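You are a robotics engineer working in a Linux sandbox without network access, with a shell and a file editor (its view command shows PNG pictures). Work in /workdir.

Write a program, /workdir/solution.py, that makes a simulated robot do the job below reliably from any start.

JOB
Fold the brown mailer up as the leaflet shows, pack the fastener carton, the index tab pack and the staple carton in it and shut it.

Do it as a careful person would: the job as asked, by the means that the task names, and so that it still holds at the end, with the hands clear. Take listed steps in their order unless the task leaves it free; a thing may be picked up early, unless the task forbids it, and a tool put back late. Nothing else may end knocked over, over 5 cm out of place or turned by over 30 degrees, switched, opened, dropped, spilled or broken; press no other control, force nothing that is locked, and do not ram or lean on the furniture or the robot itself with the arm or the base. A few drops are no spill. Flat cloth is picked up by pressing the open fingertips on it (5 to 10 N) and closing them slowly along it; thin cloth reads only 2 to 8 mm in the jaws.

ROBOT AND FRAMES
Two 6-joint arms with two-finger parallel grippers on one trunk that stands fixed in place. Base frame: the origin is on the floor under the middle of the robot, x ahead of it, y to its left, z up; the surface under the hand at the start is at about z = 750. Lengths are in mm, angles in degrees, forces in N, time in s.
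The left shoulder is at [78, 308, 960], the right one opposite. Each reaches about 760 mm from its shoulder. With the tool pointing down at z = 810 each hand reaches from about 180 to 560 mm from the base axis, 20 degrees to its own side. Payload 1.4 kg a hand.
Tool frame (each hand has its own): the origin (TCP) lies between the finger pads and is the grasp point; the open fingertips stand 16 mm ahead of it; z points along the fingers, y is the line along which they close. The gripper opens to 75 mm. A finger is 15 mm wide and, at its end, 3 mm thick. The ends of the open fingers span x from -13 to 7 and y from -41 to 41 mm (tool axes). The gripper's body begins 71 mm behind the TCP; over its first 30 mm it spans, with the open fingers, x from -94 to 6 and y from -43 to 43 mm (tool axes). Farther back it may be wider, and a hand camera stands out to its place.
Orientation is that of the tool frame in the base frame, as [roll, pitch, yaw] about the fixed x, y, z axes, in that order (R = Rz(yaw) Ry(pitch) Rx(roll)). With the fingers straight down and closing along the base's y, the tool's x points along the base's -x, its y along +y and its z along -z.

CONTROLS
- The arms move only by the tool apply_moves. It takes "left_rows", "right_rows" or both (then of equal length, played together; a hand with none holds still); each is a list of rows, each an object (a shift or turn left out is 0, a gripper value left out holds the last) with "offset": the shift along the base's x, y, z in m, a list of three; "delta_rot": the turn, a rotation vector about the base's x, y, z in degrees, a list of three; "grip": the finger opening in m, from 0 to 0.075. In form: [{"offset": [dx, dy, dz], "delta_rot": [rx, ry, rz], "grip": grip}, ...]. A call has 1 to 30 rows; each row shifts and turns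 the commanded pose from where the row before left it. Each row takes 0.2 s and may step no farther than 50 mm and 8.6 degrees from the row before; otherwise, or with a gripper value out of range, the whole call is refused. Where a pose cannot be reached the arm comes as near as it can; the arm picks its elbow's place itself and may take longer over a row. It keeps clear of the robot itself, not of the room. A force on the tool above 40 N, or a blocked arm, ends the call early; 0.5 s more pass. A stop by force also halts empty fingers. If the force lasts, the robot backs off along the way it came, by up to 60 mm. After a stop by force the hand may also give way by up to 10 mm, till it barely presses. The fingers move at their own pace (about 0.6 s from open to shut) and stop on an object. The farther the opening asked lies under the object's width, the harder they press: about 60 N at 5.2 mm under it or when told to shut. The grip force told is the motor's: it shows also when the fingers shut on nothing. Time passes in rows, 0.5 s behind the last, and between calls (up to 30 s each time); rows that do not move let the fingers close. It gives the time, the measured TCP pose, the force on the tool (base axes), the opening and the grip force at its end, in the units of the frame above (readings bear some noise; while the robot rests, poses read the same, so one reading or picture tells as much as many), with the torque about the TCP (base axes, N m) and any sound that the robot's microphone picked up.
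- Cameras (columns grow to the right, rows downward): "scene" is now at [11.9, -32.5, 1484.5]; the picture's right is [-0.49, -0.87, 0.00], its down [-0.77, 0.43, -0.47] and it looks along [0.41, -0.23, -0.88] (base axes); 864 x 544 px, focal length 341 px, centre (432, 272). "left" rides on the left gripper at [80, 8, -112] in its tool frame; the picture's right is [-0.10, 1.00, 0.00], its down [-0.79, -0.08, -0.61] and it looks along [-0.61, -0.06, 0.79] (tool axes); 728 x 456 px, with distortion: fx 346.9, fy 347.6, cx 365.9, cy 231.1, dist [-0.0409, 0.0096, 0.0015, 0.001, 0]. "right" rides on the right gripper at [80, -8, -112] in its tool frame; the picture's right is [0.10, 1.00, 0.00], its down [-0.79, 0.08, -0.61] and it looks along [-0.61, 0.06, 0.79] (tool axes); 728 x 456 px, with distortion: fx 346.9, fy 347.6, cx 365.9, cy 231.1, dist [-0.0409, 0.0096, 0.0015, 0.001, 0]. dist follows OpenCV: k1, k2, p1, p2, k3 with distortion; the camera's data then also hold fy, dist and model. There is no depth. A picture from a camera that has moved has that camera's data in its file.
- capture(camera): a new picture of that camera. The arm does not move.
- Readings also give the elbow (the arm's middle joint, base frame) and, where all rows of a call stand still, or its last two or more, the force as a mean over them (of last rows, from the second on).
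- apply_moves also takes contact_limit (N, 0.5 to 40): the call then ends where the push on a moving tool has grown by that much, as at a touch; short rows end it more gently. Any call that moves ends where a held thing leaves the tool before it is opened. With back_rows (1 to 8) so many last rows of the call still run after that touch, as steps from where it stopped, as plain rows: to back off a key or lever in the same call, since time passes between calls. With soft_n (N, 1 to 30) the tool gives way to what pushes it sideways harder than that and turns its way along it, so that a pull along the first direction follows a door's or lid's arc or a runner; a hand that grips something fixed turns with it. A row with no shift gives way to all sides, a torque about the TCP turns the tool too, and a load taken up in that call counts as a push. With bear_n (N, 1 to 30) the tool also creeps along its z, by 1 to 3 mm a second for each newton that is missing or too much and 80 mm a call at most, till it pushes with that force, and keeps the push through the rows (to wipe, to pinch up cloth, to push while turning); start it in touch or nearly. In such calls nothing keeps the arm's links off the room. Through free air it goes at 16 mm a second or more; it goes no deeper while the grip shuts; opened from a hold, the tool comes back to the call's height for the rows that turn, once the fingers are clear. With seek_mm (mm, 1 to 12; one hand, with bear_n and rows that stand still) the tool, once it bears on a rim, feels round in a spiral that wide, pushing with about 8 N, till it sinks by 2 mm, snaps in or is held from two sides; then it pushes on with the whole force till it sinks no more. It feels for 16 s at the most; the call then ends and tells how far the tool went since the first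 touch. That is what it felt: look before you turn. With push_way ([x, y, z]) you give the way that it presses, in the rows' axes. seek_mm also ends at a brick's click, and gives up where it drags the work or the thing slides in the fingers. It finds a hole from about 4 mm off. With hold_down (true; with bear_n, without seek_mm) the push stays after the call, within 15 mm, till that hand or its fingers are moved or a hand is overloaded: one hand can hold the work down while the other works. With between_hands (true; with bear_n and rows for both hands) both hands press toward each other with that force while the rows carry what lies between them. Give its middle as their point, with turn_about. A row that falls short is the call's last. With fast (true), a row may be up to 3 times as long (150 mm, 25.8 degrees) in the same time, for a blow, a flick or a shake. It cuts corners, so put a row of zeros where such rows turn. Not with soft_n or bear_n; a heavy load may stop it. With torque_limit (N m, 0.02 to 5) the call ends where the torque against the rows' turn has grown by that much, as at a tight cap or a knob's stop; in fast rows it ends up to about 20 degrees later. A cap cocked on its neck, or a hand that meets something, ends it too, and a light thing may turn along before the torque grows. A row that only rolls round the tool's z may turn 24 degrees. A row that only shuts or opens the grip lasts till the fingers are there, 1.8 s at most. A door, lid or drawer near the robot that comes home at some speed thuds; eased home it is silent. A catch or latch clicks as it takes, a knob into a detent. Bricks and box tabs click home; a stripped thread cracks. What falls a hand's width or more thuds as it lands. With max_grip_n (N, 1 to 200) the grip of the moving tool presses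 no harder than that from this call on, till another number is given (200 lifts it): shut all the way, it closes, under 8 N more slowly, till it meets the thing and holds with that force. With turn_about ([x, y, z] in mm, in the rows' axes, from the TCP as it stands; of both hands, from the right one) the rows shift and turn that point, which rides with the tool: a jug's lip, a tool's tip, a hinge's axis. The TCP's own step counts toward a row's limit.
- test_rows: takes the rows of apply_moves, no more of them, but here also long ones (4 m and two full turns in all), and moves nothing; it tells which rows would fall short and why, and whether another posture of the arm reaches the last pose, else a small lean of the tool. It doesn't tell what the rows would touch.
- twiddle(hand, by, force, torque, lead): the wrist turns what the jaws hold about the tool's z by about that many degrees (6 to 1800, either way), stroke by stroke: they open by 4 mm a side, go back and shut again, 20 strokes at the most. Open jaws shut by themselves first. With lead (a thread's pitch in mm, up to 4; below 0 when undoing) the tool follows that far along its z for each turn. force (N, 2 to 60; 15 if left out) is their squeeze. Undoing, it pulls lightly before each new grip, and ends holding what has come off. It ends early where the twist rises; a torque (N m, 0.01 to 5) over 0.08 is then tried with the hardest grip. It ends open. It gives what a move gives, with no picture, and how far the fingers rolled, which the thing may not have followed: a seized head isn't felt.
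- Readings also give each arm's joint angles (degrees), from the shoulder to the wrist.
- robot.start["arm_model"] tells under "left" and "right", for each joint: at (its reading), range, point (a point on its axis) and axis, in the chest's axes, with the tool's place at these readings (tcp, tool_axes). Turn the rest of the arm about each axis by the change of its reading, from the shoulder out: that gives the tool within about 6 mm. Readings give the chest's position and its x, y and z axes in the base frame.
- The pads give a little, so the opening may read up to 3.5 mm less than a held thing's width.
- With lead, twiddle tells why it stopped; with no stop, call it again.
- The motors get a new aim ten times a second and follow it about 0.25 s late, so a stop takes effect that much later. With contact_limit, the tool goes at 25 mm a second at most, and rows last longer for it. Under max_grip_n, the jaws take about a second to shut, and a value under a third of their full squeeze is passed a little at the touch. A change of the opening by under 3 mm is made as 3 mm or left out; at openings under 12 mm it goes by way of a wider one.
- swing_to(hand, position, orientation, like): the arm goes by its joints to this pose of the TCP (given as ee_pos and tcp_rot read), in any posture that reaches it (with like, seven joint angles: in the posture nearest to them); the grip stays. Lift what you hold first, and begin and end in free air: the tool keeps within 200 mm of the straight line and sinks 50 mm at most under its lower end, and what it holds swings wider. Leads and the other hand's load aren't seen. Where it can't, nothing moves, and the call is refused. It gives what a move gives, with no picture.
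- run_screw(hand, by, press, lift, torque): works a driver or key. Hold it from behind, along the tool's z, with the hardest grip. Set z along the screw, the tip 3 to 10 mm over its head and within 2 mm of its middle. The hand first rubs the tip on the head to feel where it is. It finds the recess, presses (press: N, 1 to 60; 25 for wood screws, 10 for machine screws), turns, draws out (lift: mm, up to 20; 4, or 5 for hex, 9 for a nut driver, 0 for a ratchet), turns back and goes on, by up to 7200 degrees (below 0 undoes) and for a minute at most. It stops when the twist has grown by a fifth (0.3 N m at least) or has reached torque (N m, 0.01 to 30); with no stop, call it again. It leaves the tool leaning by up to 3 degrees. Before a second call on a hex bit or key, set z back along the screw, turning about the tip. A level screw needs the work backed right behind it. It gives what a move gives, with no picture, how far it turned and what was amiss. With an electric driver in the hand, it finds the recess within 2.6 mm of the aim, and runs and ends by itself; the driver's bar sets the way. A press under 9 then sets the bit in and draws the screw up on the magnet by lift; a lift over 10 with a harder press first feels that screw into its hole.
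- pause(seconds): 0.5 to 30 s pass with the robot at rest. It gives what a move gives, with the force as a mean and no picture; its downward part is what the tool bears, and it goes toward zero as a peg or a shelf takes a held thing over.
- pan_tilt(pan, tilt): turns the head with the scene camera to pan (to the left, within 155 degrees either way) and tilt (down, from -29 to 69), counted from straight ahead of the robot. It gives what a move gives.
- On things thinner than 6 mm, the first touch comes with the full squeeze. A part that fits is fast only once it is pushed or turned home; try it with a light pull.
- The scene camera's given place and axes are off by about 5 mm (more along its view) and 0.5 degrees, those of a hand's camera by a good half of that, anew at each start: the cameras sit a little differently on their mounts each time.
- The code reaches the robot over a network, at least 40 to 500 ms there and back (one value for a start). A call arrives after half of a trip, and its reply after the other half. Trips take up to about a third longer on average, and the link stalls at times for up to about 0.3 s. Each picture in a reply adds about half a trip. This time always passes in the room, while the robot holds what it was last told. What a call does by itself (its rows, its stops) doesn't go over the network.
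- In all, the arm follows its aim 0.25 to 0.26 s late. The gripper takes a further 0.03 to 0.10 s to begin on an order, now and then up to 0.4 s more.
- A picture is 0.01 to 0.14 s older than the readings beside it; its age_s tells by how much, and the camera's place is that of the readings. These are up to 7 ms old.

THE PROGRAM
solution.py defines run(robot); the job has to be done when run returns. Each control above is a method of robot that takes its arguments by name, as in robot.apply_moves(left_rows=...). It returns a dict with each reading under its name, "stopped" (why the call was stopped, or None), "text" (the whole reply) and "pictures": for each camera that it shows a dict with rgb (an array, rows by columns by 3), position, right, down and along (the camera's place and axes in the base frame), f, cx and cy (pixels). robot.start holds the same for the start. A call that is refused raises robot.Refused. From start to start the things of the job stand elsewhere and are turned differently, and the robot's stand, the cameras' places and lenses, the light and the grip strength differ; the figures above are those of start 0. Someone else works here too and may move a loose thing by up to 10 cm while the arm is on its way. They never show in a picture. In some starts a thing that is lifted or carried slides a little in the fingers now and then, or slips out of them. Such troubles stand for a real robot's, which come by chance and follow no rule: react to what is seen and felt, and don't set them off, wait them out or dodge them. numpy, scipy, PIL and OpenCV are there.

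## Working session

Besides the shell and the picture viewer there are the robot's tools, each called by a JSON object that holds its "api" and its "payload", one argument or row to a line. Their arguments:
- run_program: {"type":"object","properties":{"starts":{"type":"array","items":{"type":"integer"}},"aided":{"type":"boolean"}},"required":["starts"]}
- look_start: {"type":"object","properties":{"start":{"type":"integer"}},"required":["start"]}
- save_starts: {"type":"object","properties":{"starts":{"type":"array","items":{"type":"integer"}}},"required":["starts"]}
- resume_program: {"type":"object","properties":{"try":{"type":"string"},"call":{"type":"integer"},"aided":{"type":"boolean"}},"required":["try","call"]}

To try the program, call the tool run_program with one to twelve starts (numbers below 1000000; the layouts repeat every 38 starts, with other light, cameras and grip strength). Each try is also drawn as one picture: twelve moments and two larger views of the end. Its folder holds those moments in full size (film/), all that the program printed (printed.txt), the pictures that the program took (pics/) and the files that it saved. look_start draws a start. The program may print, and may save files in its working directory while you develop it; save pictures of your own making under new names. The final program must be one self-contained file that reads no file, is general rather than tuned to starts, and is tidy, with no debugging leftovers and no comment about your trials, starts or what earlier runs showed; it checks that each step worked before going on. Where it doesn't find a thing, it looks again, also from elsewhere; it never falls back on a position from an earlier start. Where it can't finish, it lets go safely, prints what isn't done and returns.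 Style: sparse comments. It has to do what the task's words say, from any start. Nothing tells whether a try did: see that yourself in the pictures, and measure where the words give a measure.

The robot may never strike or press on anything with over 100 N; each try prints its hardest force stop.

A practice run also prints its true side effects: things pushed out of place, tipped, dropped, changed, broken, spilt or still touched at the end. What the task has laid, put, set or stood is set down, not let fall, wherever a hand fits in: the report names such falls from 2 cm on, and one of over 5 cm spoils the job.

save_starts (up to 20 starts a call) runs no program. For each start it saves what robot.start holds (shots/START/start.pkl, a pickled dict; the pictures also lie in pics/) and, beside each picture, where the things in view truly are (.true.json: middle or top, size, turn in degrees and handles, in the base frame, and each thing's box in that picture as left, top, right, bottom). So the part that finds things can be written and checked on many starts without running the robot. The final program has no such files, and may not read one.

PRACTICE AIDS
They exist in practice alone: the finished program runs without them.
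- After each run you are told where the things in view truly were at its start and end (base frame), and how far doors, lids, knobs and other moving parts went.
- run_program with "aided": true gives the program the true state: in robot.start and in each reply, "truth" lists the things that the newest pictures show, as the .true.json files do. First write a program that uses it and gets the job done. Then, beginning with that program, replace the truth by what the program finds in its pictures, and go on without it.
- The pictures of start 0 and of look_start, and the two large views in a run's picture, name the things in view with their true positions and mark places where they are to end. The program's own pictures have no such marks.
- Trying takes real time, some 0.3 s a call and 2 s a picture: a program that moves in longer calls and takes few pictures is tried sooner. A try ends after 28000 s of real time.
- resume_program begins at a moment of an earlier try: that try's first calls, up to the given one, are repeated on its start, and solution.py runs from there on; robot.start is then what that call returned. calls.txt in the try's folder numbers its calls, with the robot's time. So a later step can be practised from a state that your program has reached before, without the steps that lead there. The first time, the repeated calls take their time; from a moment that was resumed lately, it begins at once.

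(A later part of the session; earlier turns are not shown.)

View /workdir/runs/084_start214/film.png

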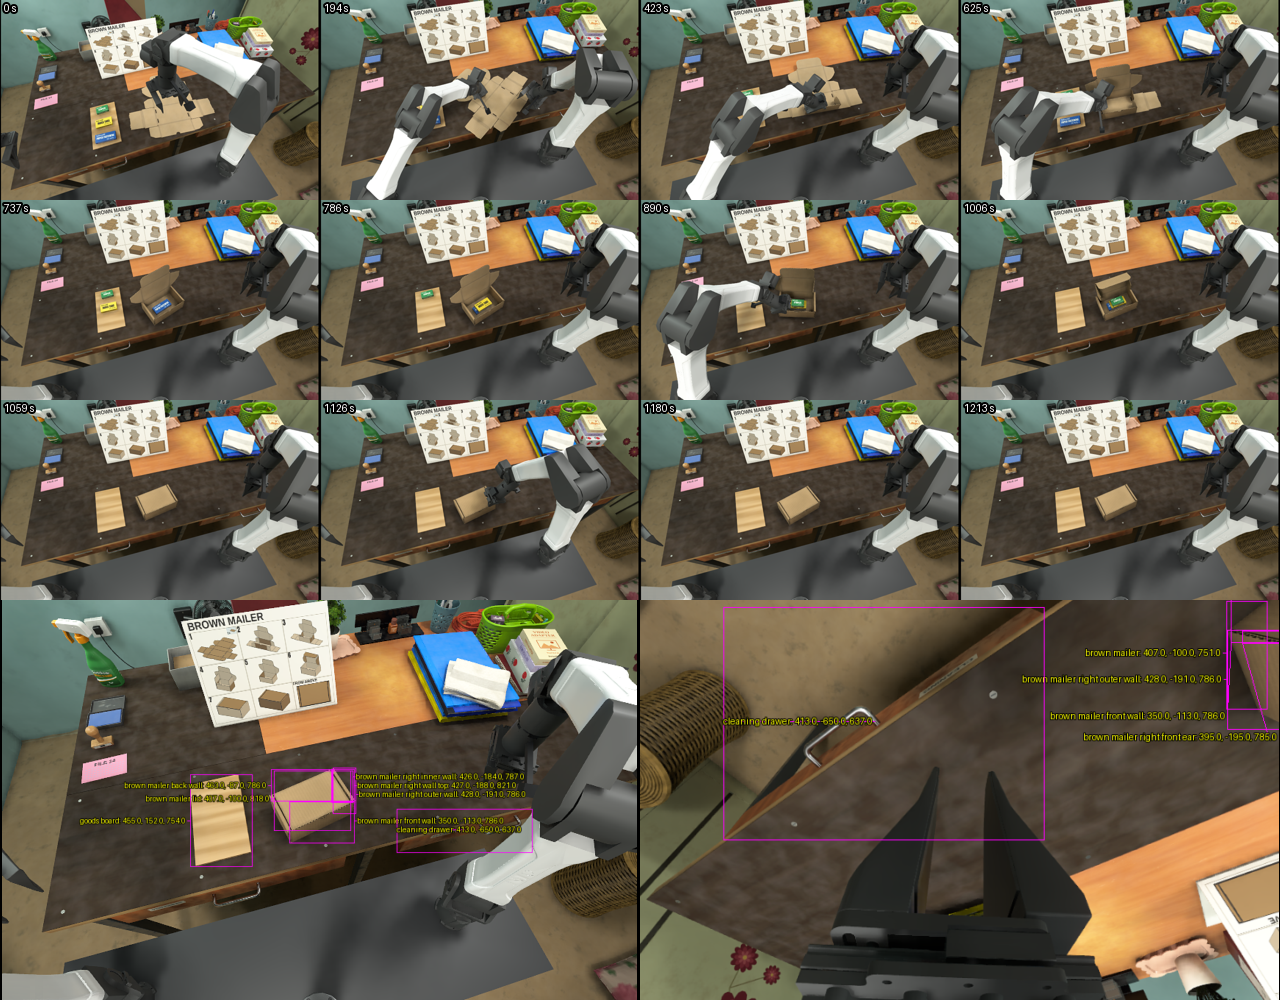

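View /workdir/runs/084_start222/film.png

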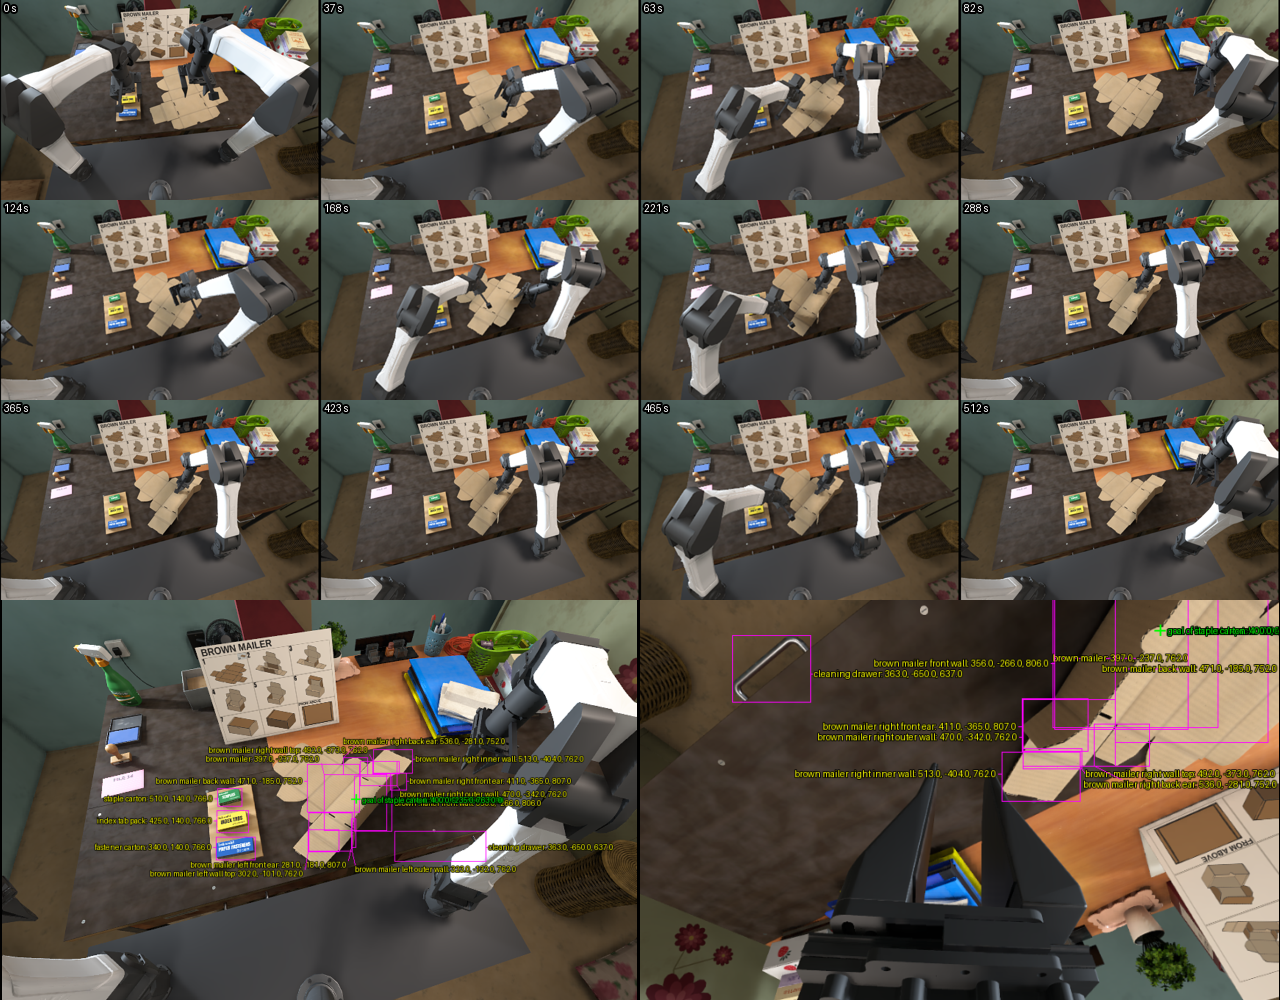

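```bash
cd /workdir && grep -n "def check" -A22 solution.py; grep -n "def locate" -A75 solution.py; grep -n "def crease_back_ear" -A60 solution.py; cat dev/t_pics.py; ls runs/084_start222/pics | grep scene.png | tr '\n' ' '; echo; ls runs/084_start214/pics | grep scene.png | tail -14 | tr '\n' ' '
```

```text
1170:    def check(self, name, least, *loose):
1171-        self.locate(*loose, unsure=(name,))
1172-        if self.folds[name] < least:
1173-            raise Trouble(f'the {name} is not folded far enough')
1174-
1175-    def spot(self, name, u, v, angle=None, z=0):
1176-        """A point of a panel that is folded by an angle, and the way that its inner face looks."""
1177-        T = placed(self.folds if angle is None else {**self.folds, name: angle}, name)
1178-        return apply(T, (u, v, z)), T[:3, 2]
1179-
1180-    # ------------------------------------------------------------ hands on the card
1181-
1182-    def aloft(self, hand, T, height):
1183-        """A pose raised till the fingertips are that high, and leant as far as the arm needs."""
1184-        T = shifted(T, (0, 0, max(TABLE + height - apply(T, TIP)[2], 0)))
1185-        tip = apply(T, TIP)
1186-        axis = rz(heading(hand, tip)) @ vec(0, -1, 0)
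1187-        poses = [frame(tip - R @ TIP, R) for R in (from_rotvec(a * axis) @ T[:3, :3] for a in range(0, 30, 3))]
1188-        return next((P for P in poses if at_ease(hand, P)), poses[-1])
1189-
1190-    def rise(self, *hands, height=CLEAR):
1191-        arms = self.rig.arms
1192-        for h in hands:
1144:    def locate(self, *loose, unsure=()):
1145-        """Measures the mailer's place and some folds; those in unsure may lie anywhere."""
1146-        view = self.picture()
1147-        M, folds, share = fit_mailer(view, self.M, self.folds, loose)
1148-        if share < .5 and not self.held:
1149-            best = 1.3 * share
1150-            for way in [{}] + [way for name in unsure[:1] for way in guesses(name)[::4]]:
1151-                tried = {**self.folds, **way}
1152-                moved = fit_mailer(view, seek_mailer(view, self.M, tried), tried, tuple({**dict.fromkeys(loose), **way}))
1153-                if moved[2] > best:
1154-                    M, folds, share = moved
1155-                    best = share
1156-        for name in unsure:
1157-            ways = guesses(name)
1158-            part = family(next(iter(ways[0])))
1159-            scores = np.array([Edges(view, M, {**folds, **way}, part).score() for way in ways])
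1160-            unexpected = np.array([abs(way[name] - self.folds[name]) > 22 for way in ways])
1161-            folds = {**folds, **ways[np.argmax(scores - .32 * np.abs(scores) * unexpected)]}
1162-            loose = tuple({**dict.fromkeys(loose), **ways[0]})
1163-        if unsure:
1164-            M, folds, share = fit_mailer(view, M, folds, loose, (3, 2, 2))
1165-        if share < .25:
1166-            raise Trouble('the mailer does not look as it should')
1167-        self.M, self.folds = M, folds
1168-        return view
1169-
1170-    def check(self, name, least, *loose):
1171-        self.locate(*loose, unsure=(name,))
1172-        if self.folds[name] < least:
1173-            raise Trouble(f'the {name} is not folded far enough')
1174-
1175-    def spot(self, name, u, v, angle=None, z=0):
1176-        """A point of a panel that is folded by an angle, and the way that its inner face looks."""
1177-        T = placed(self.folds if angle is None else {**self.folds, name: angle}, name)
1178-        return apply(T, (u, v, z)), T[:3, 2]
1179-
1180-    # ------------------------------------------------------------ hands on the card
1181-
1182-    def aloft(self, hand, T, height):
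1183-        """A pose raised till the fingertips are that high, and leant as far as the arm needs."""
1184-        T = shifted(T, (0, 0, max(TABLE + height - apply(T, TIP)[2], 0)))
1185-        tip = apply(T, TIP)
1186-        axis = rz(heading(hand, tip)) @ vec(0, -1, 0)
1187-        poses = [frame(tip - R @ TIP, R) for R in (from_rotvec(a * axis) @ T[:3, :3] for a in range(0, 30, 3))]
1188-        return next((P for P in poses if at_ease(hand, P)), poses[-1])
1189-
1190-    def rise(self, *hands, height=CLEAR):
1191-        arms = self.rig.arms
1192-        for h in hands:
1193-            self.held.pop(h, None)
1194-        self.rig.both({h: [To(arms[h].goal, speed=40), To(self.aloft(h, arms[h].goal, height))] for h in hands})
1195-
1196-    def over(self, hand, stop):
1197-        """Brings a hand through the air to above a stop."""
1198-        if apply(self.rig.arms[hand].goal, TIP)[2] < TABLE + CLEAR - 3:
1199-            self.rise(hand)
1200-        self.rig.swing({hand: (self.aloft(hand, shifted(stop.T, (0, 0, 22)), CLEAR), stop.grip)})
1201-
1202-    def pin(self, hand, u, v, pose, force):
1203-        """Holds the card down on the table with a shut hand."""
1204-        self.rig.arms[hand].point = TIP
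1205-        self.over(hand, self.to(hand, (u, v, 0), pose, 0))
1206-        self.rig.move(hand, self.to(hand, (u, v, 22), pose), self.to(hand, (u, v, CARD), pose, speed=25),
1207-                      self.to(hand, (u, v, CARD), pose, push=(0, 0, -force), speed=25))
1208-        self.folds['base'], self.held[hand] = 0, 'base'
1209-
1210-    def pinch(self, hand, name, u, v, R, opening=36, onto=None):
1211-        """Takes a panel by its faces, the fingertips at (u, v) of it; they come along their own axis or along onto."""
1212-        rig = self.rig
1213-        rig.arms[hand].point = MIDDLE
1214-        T = placed(self.folds, name)
1215-        p, R = apply(T, (u, v, CARD / 2)), T[:3, :3] @ R
1216-        before = self.to(hand, p - 37 * (R[:, 2] if onto is None else vec(*onto)), R, opening)
1217-        self.over(hand, before)
1218-        rig.move(hand, before, self.to(hand, p, R, speed=60))
1219-        rig.settle(hand)
1464:    def crease_back_ear(self, s):
1465-        rig, hand, name, v = self.rig, SIDE[s], SIDE[s] + ' back ear', 92
1466-
1467-        def pose(a):
1468-            return stance(-s * np.interp(a, (20, 160), (33, 25)), 13 if s > 0 else 8, 90 if s > 0 else 80)
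1469-
1470-        if s > 0:
1471-            self.hold_blank('left')
1472-        else:
1473-            self.pin('right', 45, 25, (0, 6, 0), 16)
1474-            self.locate('back', 'front')
1475-        rig.arms[hand].point = TIP
1476-        if self.folds[name] < 20:
1477-            self.lift_back_ear(s, pose(0))
1478-            rig.move(hand, self.to(hand, (s * 160, v, 60), pose(0)))
1479-        else:
1480-            self.over(hand, self.to(hand, (s * 160, v, 0), pose(0), 0))
1481-        rig.move(hand, self.to(hand, (s * 160, v, 25), pose(0), speed=90), self.to(hand, (s * 150, v, 7), pose(0), speed=50))
1482-        self.crease(hand, name, lambda a: (s * np.interp(a, (110, 160), (122, 130)), v), pose, 48, 10, 163, last=1.25, z=-3,
1483-                    watched=True)
1484-        self.check(name, 68, 'back', 'front')
1485-
1486-    # ------------------------------------------------------------ back wall and sides
1487-
1488-    def stand_front_wall(self):
1489-        """Sets the held front wall to lean out a little, so that the inner walls get past it."""
1490-        for _ in range(4):
1491-            normal = self.M[:3, :3].T @ self.rig.arms['left'].pose[:3, 1]
1492-            self.folds['front'] = 90 - np.degrees(np.arctan(normal[2] / normal[1]))
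1493-            if abs(self.folds['front'] - 88.7) < .8:
1494-                return
1495-            self.carry('left', self.M, press=8, front=88.7)
1496-
1497-    def raise_back_wall(self):
1498-        """Turns the back wall up by its right ear, grasp after grasp, and keeps hold of it."""
1499-        name = 'right back ear'
1500-        for k in range(5):
1501-            self.locate('back', name)
1502-            start = self.folds['back']
1503-            spot = np.interp(start, (10, 35), (110, 117)), np.interp(start, (10, 35), (85, 95))
1504-            p = self.spot(name, *spot)[0] + (0, 0, 25)
1505-            lean = next((a for a in range(-14, 10, 2) if at_ease('right', self.to('right', p, (0, a, 90)).T)), 10)
1506-            lean = max(lean, start - 52)
1507-            self.pinch('right', name, *spot, astride(180 - lean + start), opening=30)
1508-            goal = start + 46 - lean
1509-            if goal > 93 - 2.5 * k:
1510-                break
1511-            self.carry('right', self.M, press=2, back=min(goal, 80), **{name: 92})
1512-            self.rig.wait(SET_TIME)
1513-            self.carry('right', self.M, press=0, back=.63 * self.folds['back'] - 5)
1514-            self.free('right')
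1515-        else:
1516-            raise Trouble('the back wall does not come up')
1517-        self.carry('right', self.M, press=2, back=60, **{name: 88})
1518-        self.stand_front_wall()
1519-        self.free('left')
1520-        self.carry('right', shifted(self.M, (20, 0, 0)), press=5, back=95)
1521-        self.press('right', 12)
1522-        self.folds.update(back=92, lid=-1.2)
1523-
1524-    def ease_back_wall(self):
import sys; sys.path.insert(0,'/workdir/src')
from dbg import *
run=sys.argv[1]; ks=sys.argv[2:]; ims=[]
for k in ks:
    im=np.array(Image.open(f'/workdir/runs/{run}/pics/{int(k):03d}_scene.png').convert('RGB'))[120:400,300:660].copy()
    im=cv2.resize(im,None,fx=1.25,fy=1.25,interpolation=cv2.INTER_CUBIC); cv2.putText(im,k,(5,25),0,.8,(255,0,0),2); ims.append(im)
sheet(ims,4,w=400)
000_scene.png 004_scene.png 030_scene.png 031_scene.png 052_scene.png 054_scene.png 079_scene.png 094_scene.png 111_scene.png 114_scene.png 160_scene.png 166_scene.png 169_scene.png 210_scene.png 216_scene.png 219_scene.png 259_scene.png 265_scene.png 268_scene.png 309_scene.png 
545_scene.png 572_scene.png 573_scene.png 574_scene.png 595_scene.png 596_scene.png 597_scene.png 607_scene.png 612_scene.png 630_scene.png 631_scene.png 632_scene.png 642_scene.png 647_scene.png 
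```

```bash
cd /workdir && python3 dev/t_pics.py 084_start222 79 94 111 114 160 166 169 210 216 219 259 309; grep -n "def lift_back_ear" -A32 solution.py; grep -n "def crease_front_wall" -A45 solution.py; ls runs/084_start222/
```

```text
1444:    def lift_back_ear(self, s, pose):
1445-        """The back wall's crease has kept a slight bend, so a fingertip fits under the ear's far corner."""
1446-        rig, hand, name, v = self.rig, SIDE[s], SIDE[s] + ' back ear', 102
1447-
1448-        def on_edge(a):
1449-            p, inward = self.spot(name, s * 138, v, a, -3)
1450-            return self.to(hand, p, pose, push=1.6 * inward + 1.5 * vec(-s * cosd(a), 0, -sind(a)), speed=35)
1451-
1452-        self.over(hand, self.to(hand, (s * 156, v, 0), pose, 0))
1453-        rig.move(hand, self.to(hand, (s * 156, v, 12), pose, speed=90))
1454-        rig.settle(hand)
1455-        rig.move(hand, self.to(hand, (s * 154, v, 1), pose, push=(0, 0, -2), speed=18))
1456-        for force in (2, 3.2, 4.4, 5.6):
1457-            rig.move(hand, self.to(hand, (s * 137, v, 1), pose, push=(-s * force, 0, -1.5), speed=18))
1458-            if s * self.where(hand)[0] < 148:
1459-                break
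1460-        rig.move(hand, *map(on_edge, (6, 18, 30, 42, 54, 62)))
1461-        rig.wait(SET_TIME / 2)
1462-        rig.move(hand, self.to(hand, (s * 135, v, 70), pose, speed=50))
1463-
1464-    def crease_back_ear(self, s):
1465-        rig, hand, name, v = self.rig, SIDE[s], SIDE[s] + ' back ear', 92
1466-
1467-        def pose(a):
1468-            return stance(-s * np.interp(a, (20, 160), (33, 25)), 13 if s > 0 else 8, 90 if s > 0 else 80)
1469-
1470-        if s > 0:
1471-            self.hold_blank('left')
1472-        else:
1473-            self.pin('right', 45, 25, (0, 6, 0), 16)
1474-            self.locate('back', 'front')
1475-        rig.arms[hand].point = TIP
1476-        if self.folds[name] < 20:
1406:    def crease_front_wall(self):
1407-        rig, u, spot, stand = self.rig, 52, (-35, 35), (26, 7, 80)
1408-
1409-        def pose(a):
1410-            return stance(-14, np.interp(a, (20, 150), (35, 20)), 0)
1411-
1412-        if self.folds['front'] > 75:
1413-            return
1414-        if self.folds['back'] < 3.5 and not near(self.M, self.home, 15, 5):
1415-            self.place_blank()
1416-        self.pin('left', -20, 85, (34, 10, 70), 19)
1417-        self.peel(u)
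1418-        rig.arms['right'].point = vec(6, -20, 16)
1419-        rig.move('right', *[self.to('right', (u, v, z), pose(20), 40, speed=speed)
1420-                            for v, z, speed in ((-140, 10, 60), (-131, 4, 30), (-116, 4, 20))])
1421-        self.rise('left', height=40)
1422-        rig.move('left', *[self.to('left', (*spot, z), stand, push=(0, 0, -force), speed=speed)
1423-                           for z, force, speed in ((40, 0, 120), (15, 0, 40), (CARD, 0, 15), (CARD, 22, 25))])
1424-        self.crease('right', 'front', lambda a: (u, -114), pose, 150, 10, 156, last=5)
1425-        self.rise('left')
1426-        self.folds.update({'left front ear': -27, 'right front ear': -27})
1427-        self.free(*HANDS)
1428-        self.check('front', 75, 'base', 'back', 'left front ear', 'right front ear')
1429-
1430-    def crease_front_ear(self, s):
1431-        hand, name = SIDE[s], SIDE[s] + ' front ear'
1432-
1433-        def pose(a):
1434-            return stance(-20, 8, np.interp(a, (-50, 165), (0, 55))) if s > 0 else stance(30, 0, 108)
1435-
1436-        self.hold_blank(SIDE[-s])
1437-        self.rig.arms[hand].point = MIDDLE
1438-        first = self.to(hand, self.spot(name, s * 130, -95, -62, -4)[0], pose(-62), 0)
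1439-        self.over(hand, first)
1440-        self.rig.move(hand, first)
1441-        self.crease(hand, name, lambda a: (s * 130, -95), pose, 60, -45, 155, z=-4, watched=True)
1442-        self.check(name, 68, 'back', 'front')
1443-
1444-    def lift_back_ear(self, s, pose):
1445-        """The back wall's crease has kept a slight bend, so a fingertip fits under the ear's far corner."""
1446-        rig, hand, name, v = self.rig, SIDE[s], SIDE[s] + ' back ear', 102
1447-
1448-        def on_edge(a):
1449-            p, inward = self.spot(name, s * 138, v, a, -3)
1450-            return self.to(hand, p, pose, push=1.6 * inward + 1.5 * vec(-s * cosd(a), 0, -sind(a)), speed=35)
1451-
calls.txt
film
film.png
pics
printed.txt
solution.py
```

View /workdir/dev/v.png

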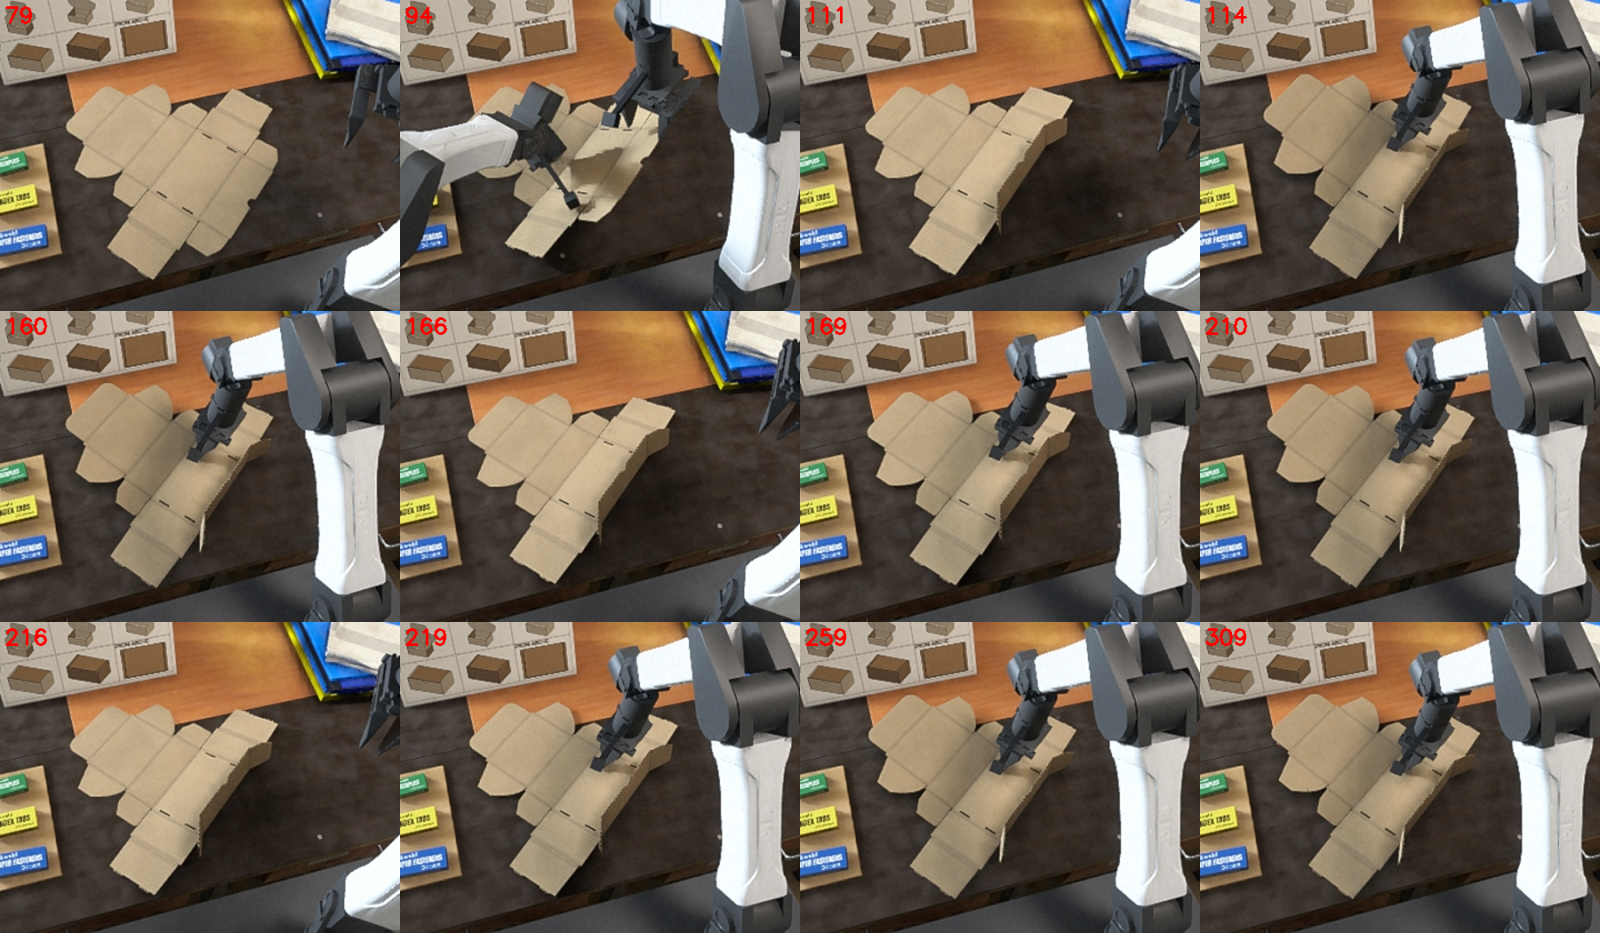

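```bash
cd /workdir && sed -n 85,150p runs/084_start222/calls.txt | cut -c1-150; cat dev/driver.py; cat dev/x_fault.py | head -70
```

```text
85 196.0 s apply_moves
86 201.3 s apply_moves
87 201.4 s capture
88 204.8 s apply_moves
89 208.4 s apply_moves
90 208.5 s capture
91 213.3 s apply_moves
92 214.9 s apply_moves
93 216.1 s apply_moves
94 217.0 s apply_moves
95 218.0 s apply_moves
96 219.4 s apply_moves
97 221.0 s apply_moves
98 221.8 s apply_moves
99 223.0 s apply_moves
100 223.8 s apply_moves
101 226.7 s apply_moves
102 231.3 s pause
103 232.4 s apply_moves
104 233.4 s apply_moves
105 235.0 s apply_moves
106 236.2 s apply_moves
107 236.9 s apply_moves
108 237.7 s apply_moves
109 238.5 s apply_moves
110 239.2 s apply_moves
111 240.0 s apply_moves
112 240.8 s apply_moves
113 241.6 s apply_moves
114 242.3 s apply_moves
115 243.1 s apply_moves
116 243.9 s apply_moves
117 244.9 s apply_moves
118 245.6 s apply_moves
119 246.4 s apply_moves
120 247.2 s apply_moves
121 248.0 s apply_moves
122 248.7 s apply_moves
123 249.5 s apply_moves
124 250.3 s apply_moves
125 251.1 s apply_moves
126 251.8 s apply_moves
127 253.0 s apply_moves
128 261.6 s pause
129 264.0 s apply_moves
130 265.3 s apply_moves
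131 270.1 s apply_moves
132 270.2 s capture
133 273.6 s apply_moves
134 274.9 s apply_moves
135 276.3 s apply_moves
136 277.9 s apply_moves
137 281.2 s apply_moves
138 281.2 s capture
139 284.8 s apply_moves
140 288.4 s apply_moves
141 288.5 s capture
142 293.2 s apply_moves
143 294.8 s apply_moves
144 295.7 s apply_moves
145 296.7 s apply_moves
146 297.7 s apply_moves
147 299.1 s apply_moves
148 300.6 s apply_moves
149 301.4 s apply_moves
150 302.2 s apply_moves
import sys; sys.path.insert(0,'/workdir/src')
from dbg import *
import traceback
def run(robot):
    job=start(robot); rig=job.rig
    try: job.work()
    except Exception as e:
        print('TB',' < '.join(f'{f.name}:{f.lineno}' for f in traceback.extract_tb(e.__traceback__)[::-1]),repr(e)); job.note('FAILED','scene')
import sys; sys.path.insert(0,'/workdir/src')
from dbg import *
import traceback
FAULT={120:'out',121:'pivot',122:'deafL',123:'curlR',124:'curlL',125:'shove'}
class F(DJob):
    fault=None
    def hit(self,name):
        if self.fault==name: self.fault=None; print('FAULT',name); self.mark('fault'); return True
    def steps(self): return super().steps()[:8-self.first]
    def wedge_side(self,s):
        super().wedge_side(s); a=self.rig.arms['right']
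        if s<0 and self.hit('out'):
            self.rig.move('right',*[To(a.goal,14,a.push,300)]*6); self.rig.move('right',*[To(a.goal,0,a.push,300)]*4); self.note('slipped','scene')
        if s<0 and self.hit('pivot'):
            self.rig.move('right',To(self.M@PANELS['back'].fold(-14)@inv(self.M)@a.goal,push=a.push,speed=40))
    def seat_wall(self,hand,*a):
        if self.hit('curl'+hand[0].upper()): self.rig.move(hand,*[To(a[0],0)]*6); self.rig.wait(20); self.rig.move(hand,*[To(a[0],24)]*3); self.rig.clicks=-9; self.dead=True
        if getattr(self,'dead',0): return
        super().seat_wall(hand,*a)
        if hand=='left' and self.rig.clicks>=2 and self.hit('deafL'): self.rig.clicks=-9; self.dead=True
    def back_off(self):
        self.dead=False; super().back_off(); self.note('backed','scene')
    def fold_left_side(self):
        if self.hit('shove'):
            self.free(*HANDS); self.hold_blank('right'); M=self.M; self.carry('right',flat(M[0,3]-20,M[1,3]-90,yaw_of(M)+10)); self.free('right'); self.M=M
        super().fold_left_side()
def run(robot):
    begin(); job=F(DRig(robot)); job.fault=FAULT[int(os.getcwd().split('start')[1])]
    try: job.work()
    except Exception as e:
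        print('TB',' < '.join(f'{f.name}:{f.lineno}' for f in traceback.extract_tb(e.__traceback__)[::-1]),repr(e)); job.note('FAILED','scene')
```

```bash
cd /workdir && python3 dev/t_pics.py 084_start214 545 572 573 574 595 596 597 612; cp dev/v.png dev/v214.png; ls runs/084_start220/pics | grep scene.png | tail -14 | tr '\n' ' '; grep -n "^def guesses" -A22 solution.py; grep -n "^class Edges" -A110 solution.py
```

```text
527_scene.png 542_scene.png 545_scene.png 550_scene.png 577_scene.png 578_scene.png 579_scene.png 599_scene.png 600_scene.png 601_scene.png 622_scene.png 623_scene.png 624_scene.png 646_scene.png 684:def guesses(name):
685-    """The ways that a fold may lie, with those that go along with it."""
686-    if name == 'back':
687-        return [{'base': a * tipped, 'back': a} for tipped, most in ((0, 100), (1, 60)) for a in range(0, most, 3)]
688-    if name.endswith('outer'):
689-        return [dict(zip(family(name), way)) for way in ((0, 0, 0), (6, 3, 3), (25, 5, 5), (50, 5, 5), (50, 55, 60), (90, 90, 90))]
690-    if name == 'lid':
691-        return [{'lid': a, 'flap': np.interp(a, (70, 84), (63, 90))} for a in range(-9, 100, 3)]
692-    return [{name: a} for a in range(-39, 125, 3)]
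693-
694-
695-# ---------------------------------------------------------------- the goods
696-
697-# Each carton's size, and sums of red, green and blue that are positive for its colour.
698-GOODS = {'fastener carton': ((100, 42, 17), [(-.5, -.5, .76), (0, -1, .9)]),
699-         'index tab pack': ((85, 45, 16), [(-1.5, 2.23, -1), (1, -.88, 0)]),
700-         'staple carton': ((65, 38, 16), [(-1, .86, 0), (0, .93, -1)])}
701-BOARD = 8
702-COMPASS = np.array([(cosd(a), sind(a)) for a in range(0, 360, 10)])
703-
704-
705-def corners(size):
706-    return np.array([(a * size[0] / 2, b * size[1] / 2, c * size[2]) for a in (-1, 1) for b in (-1, 1) for c in (0, 1)])
590:class Edges:
591-    """The mailer's edges that should show in a picture."""
592-
593-    def __init__(self, view, M, folds, only=None):
594-        F, eye = frames_of(M, folds), view.T[:3, 3]
595-        bent = np.array([abs(folds.get(name, 0)) > 30 for name in NAMES] + [True])
596-        keep = bent[RIM_CREASE] & (True if only is None else np.isin(RIM_OWNER, [NAMES.index(n) for n in only]))
597-        owner, local, outward = RIM_OWNER[keep], RIM_POINT[keep], RIM_NORMAL[keep]
598-        P, face = carried(F[owner], local), F[owner, :3, 2]
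599-        out = np.einsum('nij,nj->ni', F[owner, :3, :3], outward)
600-        ray = (P - eye) / np.linalg.norm(P - eye, axis=1, keepdims=True)
601-        across = np.cross(ray, np.cross(face, out))
602-        across *= np.sign((across * out).sum(1, keepdims=True)) / (np.linalg.norm(across, axis=1, keepdims=True) + 1e-9)
603-        lift = CARD / 2 * np.sign((across * face).sum(1))
604-        P, local = P + lift[:, None] * face, local + lift[:, None] * (0, 0, 1)
605-        pixel = np.linalg.norm(P - eye, axis=1, keepdims=True) / view.f[0]
606-        own = first_hit(F, eye, P - (CARD + pixel) * across) == owner
607-        beyond = first_hit(F, eye, P + (1.5 + 2 * pixel) * across)
608-        alike = (beyond >= 0) & (np.abs((F[beyond, :3, 2] * face).sum(1)) > .94)
609-        uv = view.project(P)
610-        keep = own & ~alike & view.shows(uv)
611-        self.owner, self.local, self.uv, self.clear = owner[keep], local[keep], uv[keep], beyond[keep] < 0
612-        along = view.project(P + .5 * np.cross(face, out))[keep] - self.uv
613-        self.normal = along[:, ::-1] * (1, -1) / (np.linalg.norm(along, axis=1, keepdims=True) + 1e-9)
614-        self.normal *= np.sign((self.normal * (view.project(P + across)[keep] - self.uv)).sum(1, keepdims=True))
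615-        self.view = view
616-
617-    def strength(self, s):
618-        """How much each point's surroundings, s pixels farther out, look like the card's edge."""
619-        view = self.view
620-        line = self.uv[:, None] + self.normal[:, None] * np.asarray(s, float)[None, :, None]
621-        step = self.normal[:, None]
622-        a, b = sample(view.log, line - step), sample(view.log, line + step)
623-        inside, outside = sample(view.like, line - 2 * step), sample(view.like, line + 2 * step)
624-        cut = np.linalg.norm(a - b, axis=-1) * (sample(view.hidden, line) < .5)
625-        return cut * np.where(self.clear[:, None], np.clip(inside - .7 * outside, 0, 1), inside * outside)
626-
627-    def find(self, reach):
628-        s = np.arange(-reach - 1, reach + 1.1, .5)
629-        e = self.strength(s)
630-        i, k = np.arange(len(e)), np.argmax(e * (1 - .4 * (s / reach) ** 2), 1)
631-        w = np.maximum(e - .6 * e[i, k][:, None], 0) * (np.abs(s[None] - s[k][:, None]) <= 2)
632-        self.target = self.uv + self.normal * ((w * s).sum(1) / (w.sum(1) + 1e-9))[:, None]
633-        self.found = (e[i, k] > .05) & (k > 0) & (k < len(s) - 1)
634-
635-    def miss(self, F):
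636-        return ((self.target - self.view.project(carried(F[self.owner], self.local))) * self.normal).sum(1)
637-
638-    def score(self):
639-        return (np.clip(self.strength((-.7, 0, .7)).max(1) / .15, 0, 1) - .4).sum() if len(self.uv) else 0
640-
641-
642-def family(name):
643-    return [name] + [n for child, panel in PANELS.items() if panel.parent == name for n in family(child)]
644-
645-
646-def fit_mailer(view, M, folds, loose, reaches=(8, 6, 4, 3, 2)):
647-    """Fits the mailer's place and the folds named in loose to a picture; also gives the share of edges that agree."""
648-    spread = vec(8, 8, 4, *[6] * len(loose))
649-
650-    def state(x):
651-        return M @ frame((x[0], x[1], 0), rz(x[2])), {**folds, **{n: folds[n] + d for n, d in zip(loose, x[3:])}}
652-
653-    x = 0 * spread
654-    for reach in reaches:
655-        edges = Edges(view, *state(x))
656-        if not len(edges.uv):
657-            raise Trouble('the mailer is out of sight')
658-        edges.find(reach)
659-        r = edges.miss(frames_of(*state(x)))
660-        J = np.array([(r - edges.miss(frames_of(*state(x + d)))) / .05 for d in .05 * np.eye(len(x))]).T
661-        step = 0 * x
662-        for _ in range(4):
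663-            w = edges.found / (1 + ((r - J @ step) / max(.5, reach / 4)) ** 2)
664-            step = np.linalg.solve(J.T @ (J * w[:, None]) + np.diag(spread ** -2), J.T @ (w * r) - x / spread ** 2)
665-        x = x + step
666-    return *state(x), (edges.found & (np.abs(r - J @ step) < 1)).mean()
667-
668-
669-def seek_mailer(view, M, folds):
670-    """Rough place of a mailer that has been moved, by its outline."""
671-    edges = Edges(view, M, folds)
672-    P = carried(frames_of(np.eye(4), folds)[edges.owner], edges.local)[edges.clear][::2]
673-    across, like = 3 * edges.normal[edges.clear][::2], cv2.GaussianBlur(view.like, (0, 0), 2)
674-    steps = np.arange(-140, 141, 7.)
675-    shifts = np.array([[(x, y, 0)] for x in steps for y in steps])
676-    best = (-np.inf,)
677-    for turn in range(-32, 33, 4):
678-        uv = view.project(apply(M @ frame(R=rz(turn)), P) + shifts)
679-        score = (sample(like, uv - across) - sample(like, uv + across)).sum(1)
680-        best = max(best, (score.max(), turn, score.argmax()))
681-    return shifted(M @ frame(R=rz(best[1])), shifts[best[2], 0])
682-
683-
684-def guesses(name):
685-    """The ways that a fold may lie, with those that go along with it."""
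686-    if name == 'back':
687-        return [{'base': a * tipped, 'back': a} for tipped, most in ((0, 100), (1, 60)) for a in range(0, most, 3)]
688-    if name.endswith('outer'):
689-        return [dict(zip(family(name), way)) for way in ((0, 0, 0), (6, 3, 3), (25, 5, 5), (50, 5, 5), (50, 55, 60), (90, 90, 90))]
690-    if name == 'lid':
691-        return [{'lid': a, 'flap': np.interp(a, (70, 84), (63, 90))} for a in range(-9, 100, 3)]
692-    return [{name: a} for a in range(-39, 125, 3)]
693-
694-
695-# ---------------------------------------------------------------- the goods
696-
697-# Each carton's size, and sums of red, green and blue that are positive for its colour.
698-GOODS = {'fastener carton': ((100, 42, 17), [(-.5, -.5, .76), (0, -1, .9)]),
699-         'index tab pack': ((85, 45, 16), [(-1.5, 2.23, -1), (1, -.88, 0)]),
700-         'staple carton': ((65, 38, 16), [(-1, .86, 0), (0, .93, -1)])}
```

```bash
cd /workdir && cat src/dbg.py; grep -n "^class View" -A62 solution.py; grep -n "def picture" -A25 solution.py
```

```text
import sys,pickle,os,time
from e_job import *
from PIL import Image
np.set_printoptions(precision=1,suppress=True,linewidth=200)
SHORT={'front wall':'F','back wall':'B','left front ear':'lfe','right front ear':'rfe','left back ear':'lbe','right back ear':'rbe','left outer wall':'lo','right outer wall':'ro','left wall top':'lt','right wall top':'rt','left inner wall':'li','right inner wall':'ri','lid':'L','left lid wing':'lw','right lid wing':'rw','tuck flap':'T'}
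class DRig(Rig):
    n=0; now=0; watch=(); full=False; truth={}; quiet=False
    def call(self,name,**args):
        r=super().call(name,**args); self.n+=1; self.now=r.get('time_s',self.now)
        self.truth={t['name'].replace('brown mailer ',''):t for t in r.get('truth',[])}
        if name!='capture':
            odd=[l for l in r['text'].split('\n') if not l.startswith(('time_s','left_','right_','chest','head pan','left joints','right joints','stops so far'))]
            if odd: print('   !!',self.n,*odd)
            for h in HANDS:
                f=vec(*r.get(h+'_contact_force',(0,0,0)))
                if np.linalg.norm(f)>25:
                    import traceback; w=[f'{x.name}:{x.lineno}' for x in traceback.extract_stack() if x.filename.endswith('e_job.py')]
                    print('   !!',self.n,'FORCE',h,f'{np.linalg.norm(f):.0f}',f,*w[::-1][:2])
        return r
    def state(self):
        t=self.truth; m=t.get('brown mailer')
        s=' '.join(f"{v}={t[k]['now']:.1f}" for k,v in SHORT.items() if k in t and (min(abs(t[k]['now']),abs(t[k]['now']-90))>1.5 or self.full or (k in self.watch)))
        return (f"M={m['centre'][0]:.0f},{m['centre'][1]:.0f},{m['centre'][2]:.0f} {m['yaw']:.0f} t{m['tilt']} " if m else '')+s
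    def tell(self,tag,M=np.eye(4),hands=HANDS,cams=('scene',)):
        tr={}
        for c in cams:
            v=self.look(c); tr.update(self.truth); Image.fromarray(v.rgb).save(f'v_{self.n:03d}_{tag.replace(" ","_")}_{c}.jpg',quality=90)
        if cams: self.truth=tr
        s=''
        for h in hands:
            a=self.arms[h]; s+=f" {h[0]}: p={apply(inv(M),a.pose[:3,3])} e={M[:3,:3].T@(a.pose[:3,3]-a.goal[:3,3])} o={a.opening:.0f}"
        print(f'#{self.n} {self.now:.0f}s {tag}:',self.state(),s)
    def save(self,name,**extra):
        d={k:v for k,v in self.__dict__.items() if k!='robot'}
        pickle.dump((d,extra),open(f'ck_{name}.pkl','wb')); print(f'== checkpoint {name} at call {self.n}')
    def load(self,run,name):
        d,extra=pickle.load(open(f'/workdir/runs/{run}/ck_{name}.pkl','rb')); self.__dict__.update(d)
        for a in self.arms.values(): a.__dict__.setdefault('push',np.zeros(3)); a.__dict__.setdefault('point',vec(2,0,16))
        return extra
def begin():
    sys.stdout=open('out.txt','w',buffering=1)
def tool(p,z,y,at=(0,0,0)):
    z=unit(z); y=unit(np.array(y,float)-z*(z@np.array(y,float))); R=np.c_[np.cross(y,z),y,z]
    return frame(np.array(p,float)-R@vec(*at),R)
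def link_frames(hand,T):
    q=inverse(hand,T); R=rz(q[0]); p=SHOULDER+R@vec(20,0,0); F=[]
    for turn,link in ((q[1],(0,0,264)),(q[2]-90,(245,0,60)),(q[3],(74,0,0))):
        R=R@ry(turn); p=p+R@vec(*link); F.append(frame(p,R))
    F.append(frame(p,R@rz(90-q[4])))
    F=[MIRROR@f for f in F] if hand=='left' else F
    return np.array(F[:3]+[F[3]]+[T@MIRROR if hand=='left' else T])
_link,_sph=pickle.load(open('/workdir/dev/spheres.pkl','rb'))
def spheres(hand,T):
    f=link_frames(hand,T)[_link]; return np.einsum('kij,kj->ki',f[:,:3,:3],_sph[:,:3])+f[:,:3,3]
def clear(L,R):
    A,B=spheres('left',L),spheres('right',R)
    return (np.linalg.norm(A[:,None]-B[None],axis=-1)-_sph[:,3][:,None]-_sph[:,3][None]).min()
def room(hand,T):
    s=spheres(hand,T); r=_sph[:,3]; use=_link>=2
    box=np.hypot(np.maximum(s[:,0]-160,0),np.maximum(s[:,2]-885,0))-r
    cyl=np.hypot(s[:,0]-60,s[:,1]-(300 if hand=='left' else -300))-r-62
    return min(box[use].min(),cyl[use].min())

class DJob(Job):
    forces=False; errors=False
    first=0
    def steps(self): return super().steps()[self.first:]
    def attempt(self,what,step,doubts):
        def wrapped():
            try: step()
            except Trouble as e:
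                import traceback; print('TB',' < '.join(f'{f.name}:{f.lineno}' for f in traceback.extract_tb(e.__traceback__)[::-1])); raise
        ok=super().attempt(what,wrapped,doubts)
        if ok: self.mark(f's{[w for w,*_ in Job.steps(self)].index(what)+1}')
        return ok
    def note(self,tag,*cams,view=None):
        rig=self.rig; tr=dict(rig.truth)
        if view is not None:
            import copy; v=copy.copy(view); v.soft=v.log=v.like=None; v.hidden=v.hidden.astype(np.uint8)
            pickle.dump((v,rig.truth,self.M,dict(self.folds)),open(f'v_{rig.n:03d}_{tag.split()[0]}_scene.pkl','wb')); Image.fromarray(v.rgb).save(f'v_{rig.n:03d}_{tag.split()[0]}_scene.jpg',quality=90)
        for c in cams:
            v=rig.look(c); tr.update(rig.truth); Image.fromarray(v.rgb).save(f'v_{rig.n:03d}_{tag.split()[0]}_{c}.jpg',quality=90)
            v.soft=None; v.hidden=v.hidden.astype(np.uint8); pickle.dump((v,rig.truth,self.M,dict(self.folds)),open(f'v_{rig.n:03d}_{tag.split()[0]}_{c}.pkl','wb'))
        rig.truth=tr
        s=''
        for h in HANDS:
            p=self.where(h)
            if np.hypot(*p[:2])<330 and p[2]<190: s+=f" {h[0].upper()}{p}"+(f"o{rig.arms[h].opening:.0f}")+(f" F{self.M[:3,:3].T@rig.arms[h].force}" if self.forces else '')+(f" e{p-apply(inv(self.M)@rig.arms[h].goal,rig.arms[h].point)} p{self.M[:3,:3].T@rig.arms[h].push}" if self.errors else '')
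        print(f'#{rig.n} {rig.now:.0f}s {tag}:',rig.state(),s)
    def save(self,name):
        for v,_,_ in self.rig.tips: v.rgb=v.soft=v.hidden=None
        self.rig.save(name,**{k:v for k,v in self.__dict__.items() if k!='rig'})
    def load(self,run,name):
        self.__dict__.update(self.rig.load(run,name))
    def mark(self,name): self.save(name)
def start(robot,run=None,name=None):
    begin(); job=DJob(DRig(robot))
    if run: job.load(run,name); job.first=int(name[1:])
    return job

LONG={'front wall':'front','back wall':'back','lid':'lid','tuck flap':'flap'}
for _s in ('left','right'): LONG.update({f'{_s} front ear':f'{_s} front ear',f'{_s} back ear':f'{_s} back ear',f'{_s} outer wall':f'{_s} outer',f'{_s} wall top':f'{_s} top',f'{_s} inner wall':f'{_s} inner',f'{_s} lid wing':f'{_s} wing'})
def true_folds(t): return {v:t[k]['now'] for k,v in LONG.items() if k in t}
def load_view(f):
    v,t,M,folds=pickle.load(open(f,'rb')); v.soft=cv2.GaussianBlur(v.rgb.astype(np.float32),(0,0),.7); v.hidden=v.hidden.astype(np.float32); return v,t,M,folds
def overlay(v,M,folds,z=3,pad=25):
    e=Edges(v,M,folds); e.find(2); lo=np.maximum(e.uv.min(0)-pad,0).astype(int); hi=(e.uv.max(0)+pad).astype(int)
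    im=cv2.resize(v.rgb[lo[1]:hi[1],lo[0]:hi[0]],None,fx=z,fy=z,interpolation=cv2.INTER_CUBIC); r=np.abs(e.miss(frames_of(M,folds)))
    for p,f,d,c in zip(e.uv,e.found,r,e.clear): cv2.circle(im,tuple(((p-lo+.5)*z).astype(int)),1,((0,255,0) if c else (0,255,255)) if f and d<1 else (255,0,0),-1)
    return im
def sheet(ims,cols=3,file='/workdir/dev/v.png',w=None):
    w=w or 1400//cols; ims=[cv2.resize(i,(w,int(i.shape[0]*w/i.shape[1])),interpolation=cv2.INTER_AREA) for i in ims]; h=max(i.shape[0] for i in ims)
    W=np.zeros((h*((len(ims)+cols-1)//cols),w*cols,3),np.uint8)
    for k,i in enumerate(ims): W[k//cols*h:k//cols*h+i.shape[0],k%cols*w:(k%cols+1)*w]=i
    Image.fromarray(W).save(file)
def patch(name,*pairs):
    import inspect,textwrap,e_job
    s=textwrap.dedent(inspect.getsource(getattr(Job,name)))
    for a,b in pairs:
        assert a in s,a
        s=s.replace(a,b)
    d={}; exec(s,e_job.__dict__,d); setattr(Job,name,d[name])
340:class View:
341-    """A picture with its camera; T is the best known pose, told the one that the robot gave."""
342-
343-    def __init__(self, name, data):
344-        self.name = name
345-        self.rgb = data['rgb']
346-        self.h, self.w = self.rgb.shape[:2]
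347-        u, _, vt = np.linalg.svd(np.array([data['right'], data['down'], data['along']], float).T)
348-        self.T = self.told = frame(data['position'], u @ vt)
349-        self.f = vec(data['f'], data.get('fy', data['f']))
350-        self.centre = vec(data['cx'], data['cy'])
351-        self.dist = vec(*data.get('dist', [0] * 5))
352-        self.soft = cv2.GaussianBlur(self.rgb.astype(np.float32), (0, 0), 0.7)
353-        self.hidden = np.zeros((self.h, self.w), np.float32)
354-
355-    def project(self, P, T=None):
356-        T = self.T if T is None else T
357-        c = (P - T[:3, 3]) @ T[:3, :3]
358-        z = np.maximum(c[..., 2], 1e-3)
359-        x, y = c[..., 0] / z, c[..., 1] / z
360-        k1, k2, p1, p2, k3 = self.dist
361-        r2 = np.minimum(x * x + y * y, 3)
362-        k = 1 + r2 * (k1 + r2 * (k2 + r2 * k3))
363-        xy = np.stack([x * k + 2 * p1 * x * y + p2 * (r2 + 2 * x * x),
364-                       y * k + p1 * (r2 + 2 * y * y) + 2 * p2 * x * y], -1)
365-        return np.clip(xy * self.f + self.centre, -9000, 9000)
366-
367-    def on_level(self, uv, z):
368-        K = np.array([[self.f[0], 0, self.centre[0]], [0, self.f[1], self.centre[1]], [0, 0, 1]])
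369-        n = cv2.undistortPoints(np.asarray(uv, float).reshape(-1, 1, 2), K, self.dist).reshape(-1, 2)
370-        d = np.c_[n, np.ones(len(n))] @ self.T[:3, :3].T
371-        return self.T[:3, 3] + d * ((z - self.T[2, 3]) / d[:, 2:])
372-
373-    def shows(self, uv):
374-        inside = (uv > 3).all(-1) & (uv < (self.w - 4, self.h - 4)).all(-1)
375-        return inside & (sample(self.hidden, uv) < .5)
376-
377-    def hide(self, solids, grow, T=None):
378-        mask = np.zeros((self.h, self.w), np.uint8)
379-        for P in solids:
380-            cv2.fillConvexPoly(mask, cv2.convexHull(self.project(P, T).astype(np.int32)), 1)
381-        mask = cv2.dilate(mask, np.ones((2 * grow + 1,) * 2, np.uint8))
382-        self.hidden = np.maximum(self.hidden, mask)
383-
384-    def from_above(self, T, us, vs):
385-        """The picture laid out on the plane of the frame T; rows run along vs."""
386-        U, V = np.meshgrid(us, vs)
387-        return sample(self.soft, self.project(apply(T, np.stack([U, V, 0 * U], -1))), 0)
388-
389-    def colour_at(self, P):
390-        uv = self.project(P)
391-        uv = uv[self.shows(uv)]
392-        if len(uv) < 5:
393-            raise Trouble('the mailer is out of sight')
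394-        return np.median(sample(self.soft, uv), 0)
395-
396-    def likeness(self, colour, shaded=False):
397-        """How much each pixel looks like the card; in shade it is darker and warmer."""
398-        d = np.log(self.soft + 6) - np.log(colour + 6).astype(np.float32)
399-        light = d.mean(-1)
400-        tint = d - light[..., None]
401-        like = np.exp(-(tint ** 2).sum(-1) / (2 * .13 ** 2)) * np.clip((light + 1.1) / .6, 0, 1)
402-        if shaded:
1139:    def picture(self):
1140-        view = self.rig.look('scene')
1141-        view.learn_card(self.card)
1142-        return view
1143-
1144-    def locate(self, *loose, unsure=()):
1145-        """Measures the mailer's place and some folds; those in unsure may lie anywhere."""
1146-        view = self.picture()
1147-        M, folds, share = fit_mailer(view, self.M, self.folds, loose)
1148-        if share < .5 and not self.held:
1149-            best = 1.3 * share
1150-            for way in [{}] + [way for name in unsure[:1] for way in guesses(name)[::4]]:
1151-                tried = {**self.folds, **way}
1152-                moved = fit_mailer(view, seek_mailer(view, self.M, tried), tried, tuple({**dict.fromkeys(loose), **way}))
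1153-                if moved[2] > best:
1154-                    M, folds, share = moved
1155-                    best = share
1156-        for name in unsure:
1157-            ways = guesses(name)
1158-            part = family(next(iter(ways[0])))
1159-            scores = np.array([Edges(view, M, {**folds, **way}, part).score() for way in ways])
1160-            unexpected = np.array([abs(way[name] - self.folds[name]) > 22 for way in ways])
1161-            folds = {**folds, **ways[np.argmax(scores - .32 * np.abs(scores) * unexpected)]}
1162-            loose = tuple({**dict.fromkeys(loose), **ways[0]})
1163-        if unsure:
1164-            M, folds, share = fit_mailer(view, M, folds, loose, (3, 2, 2))
```

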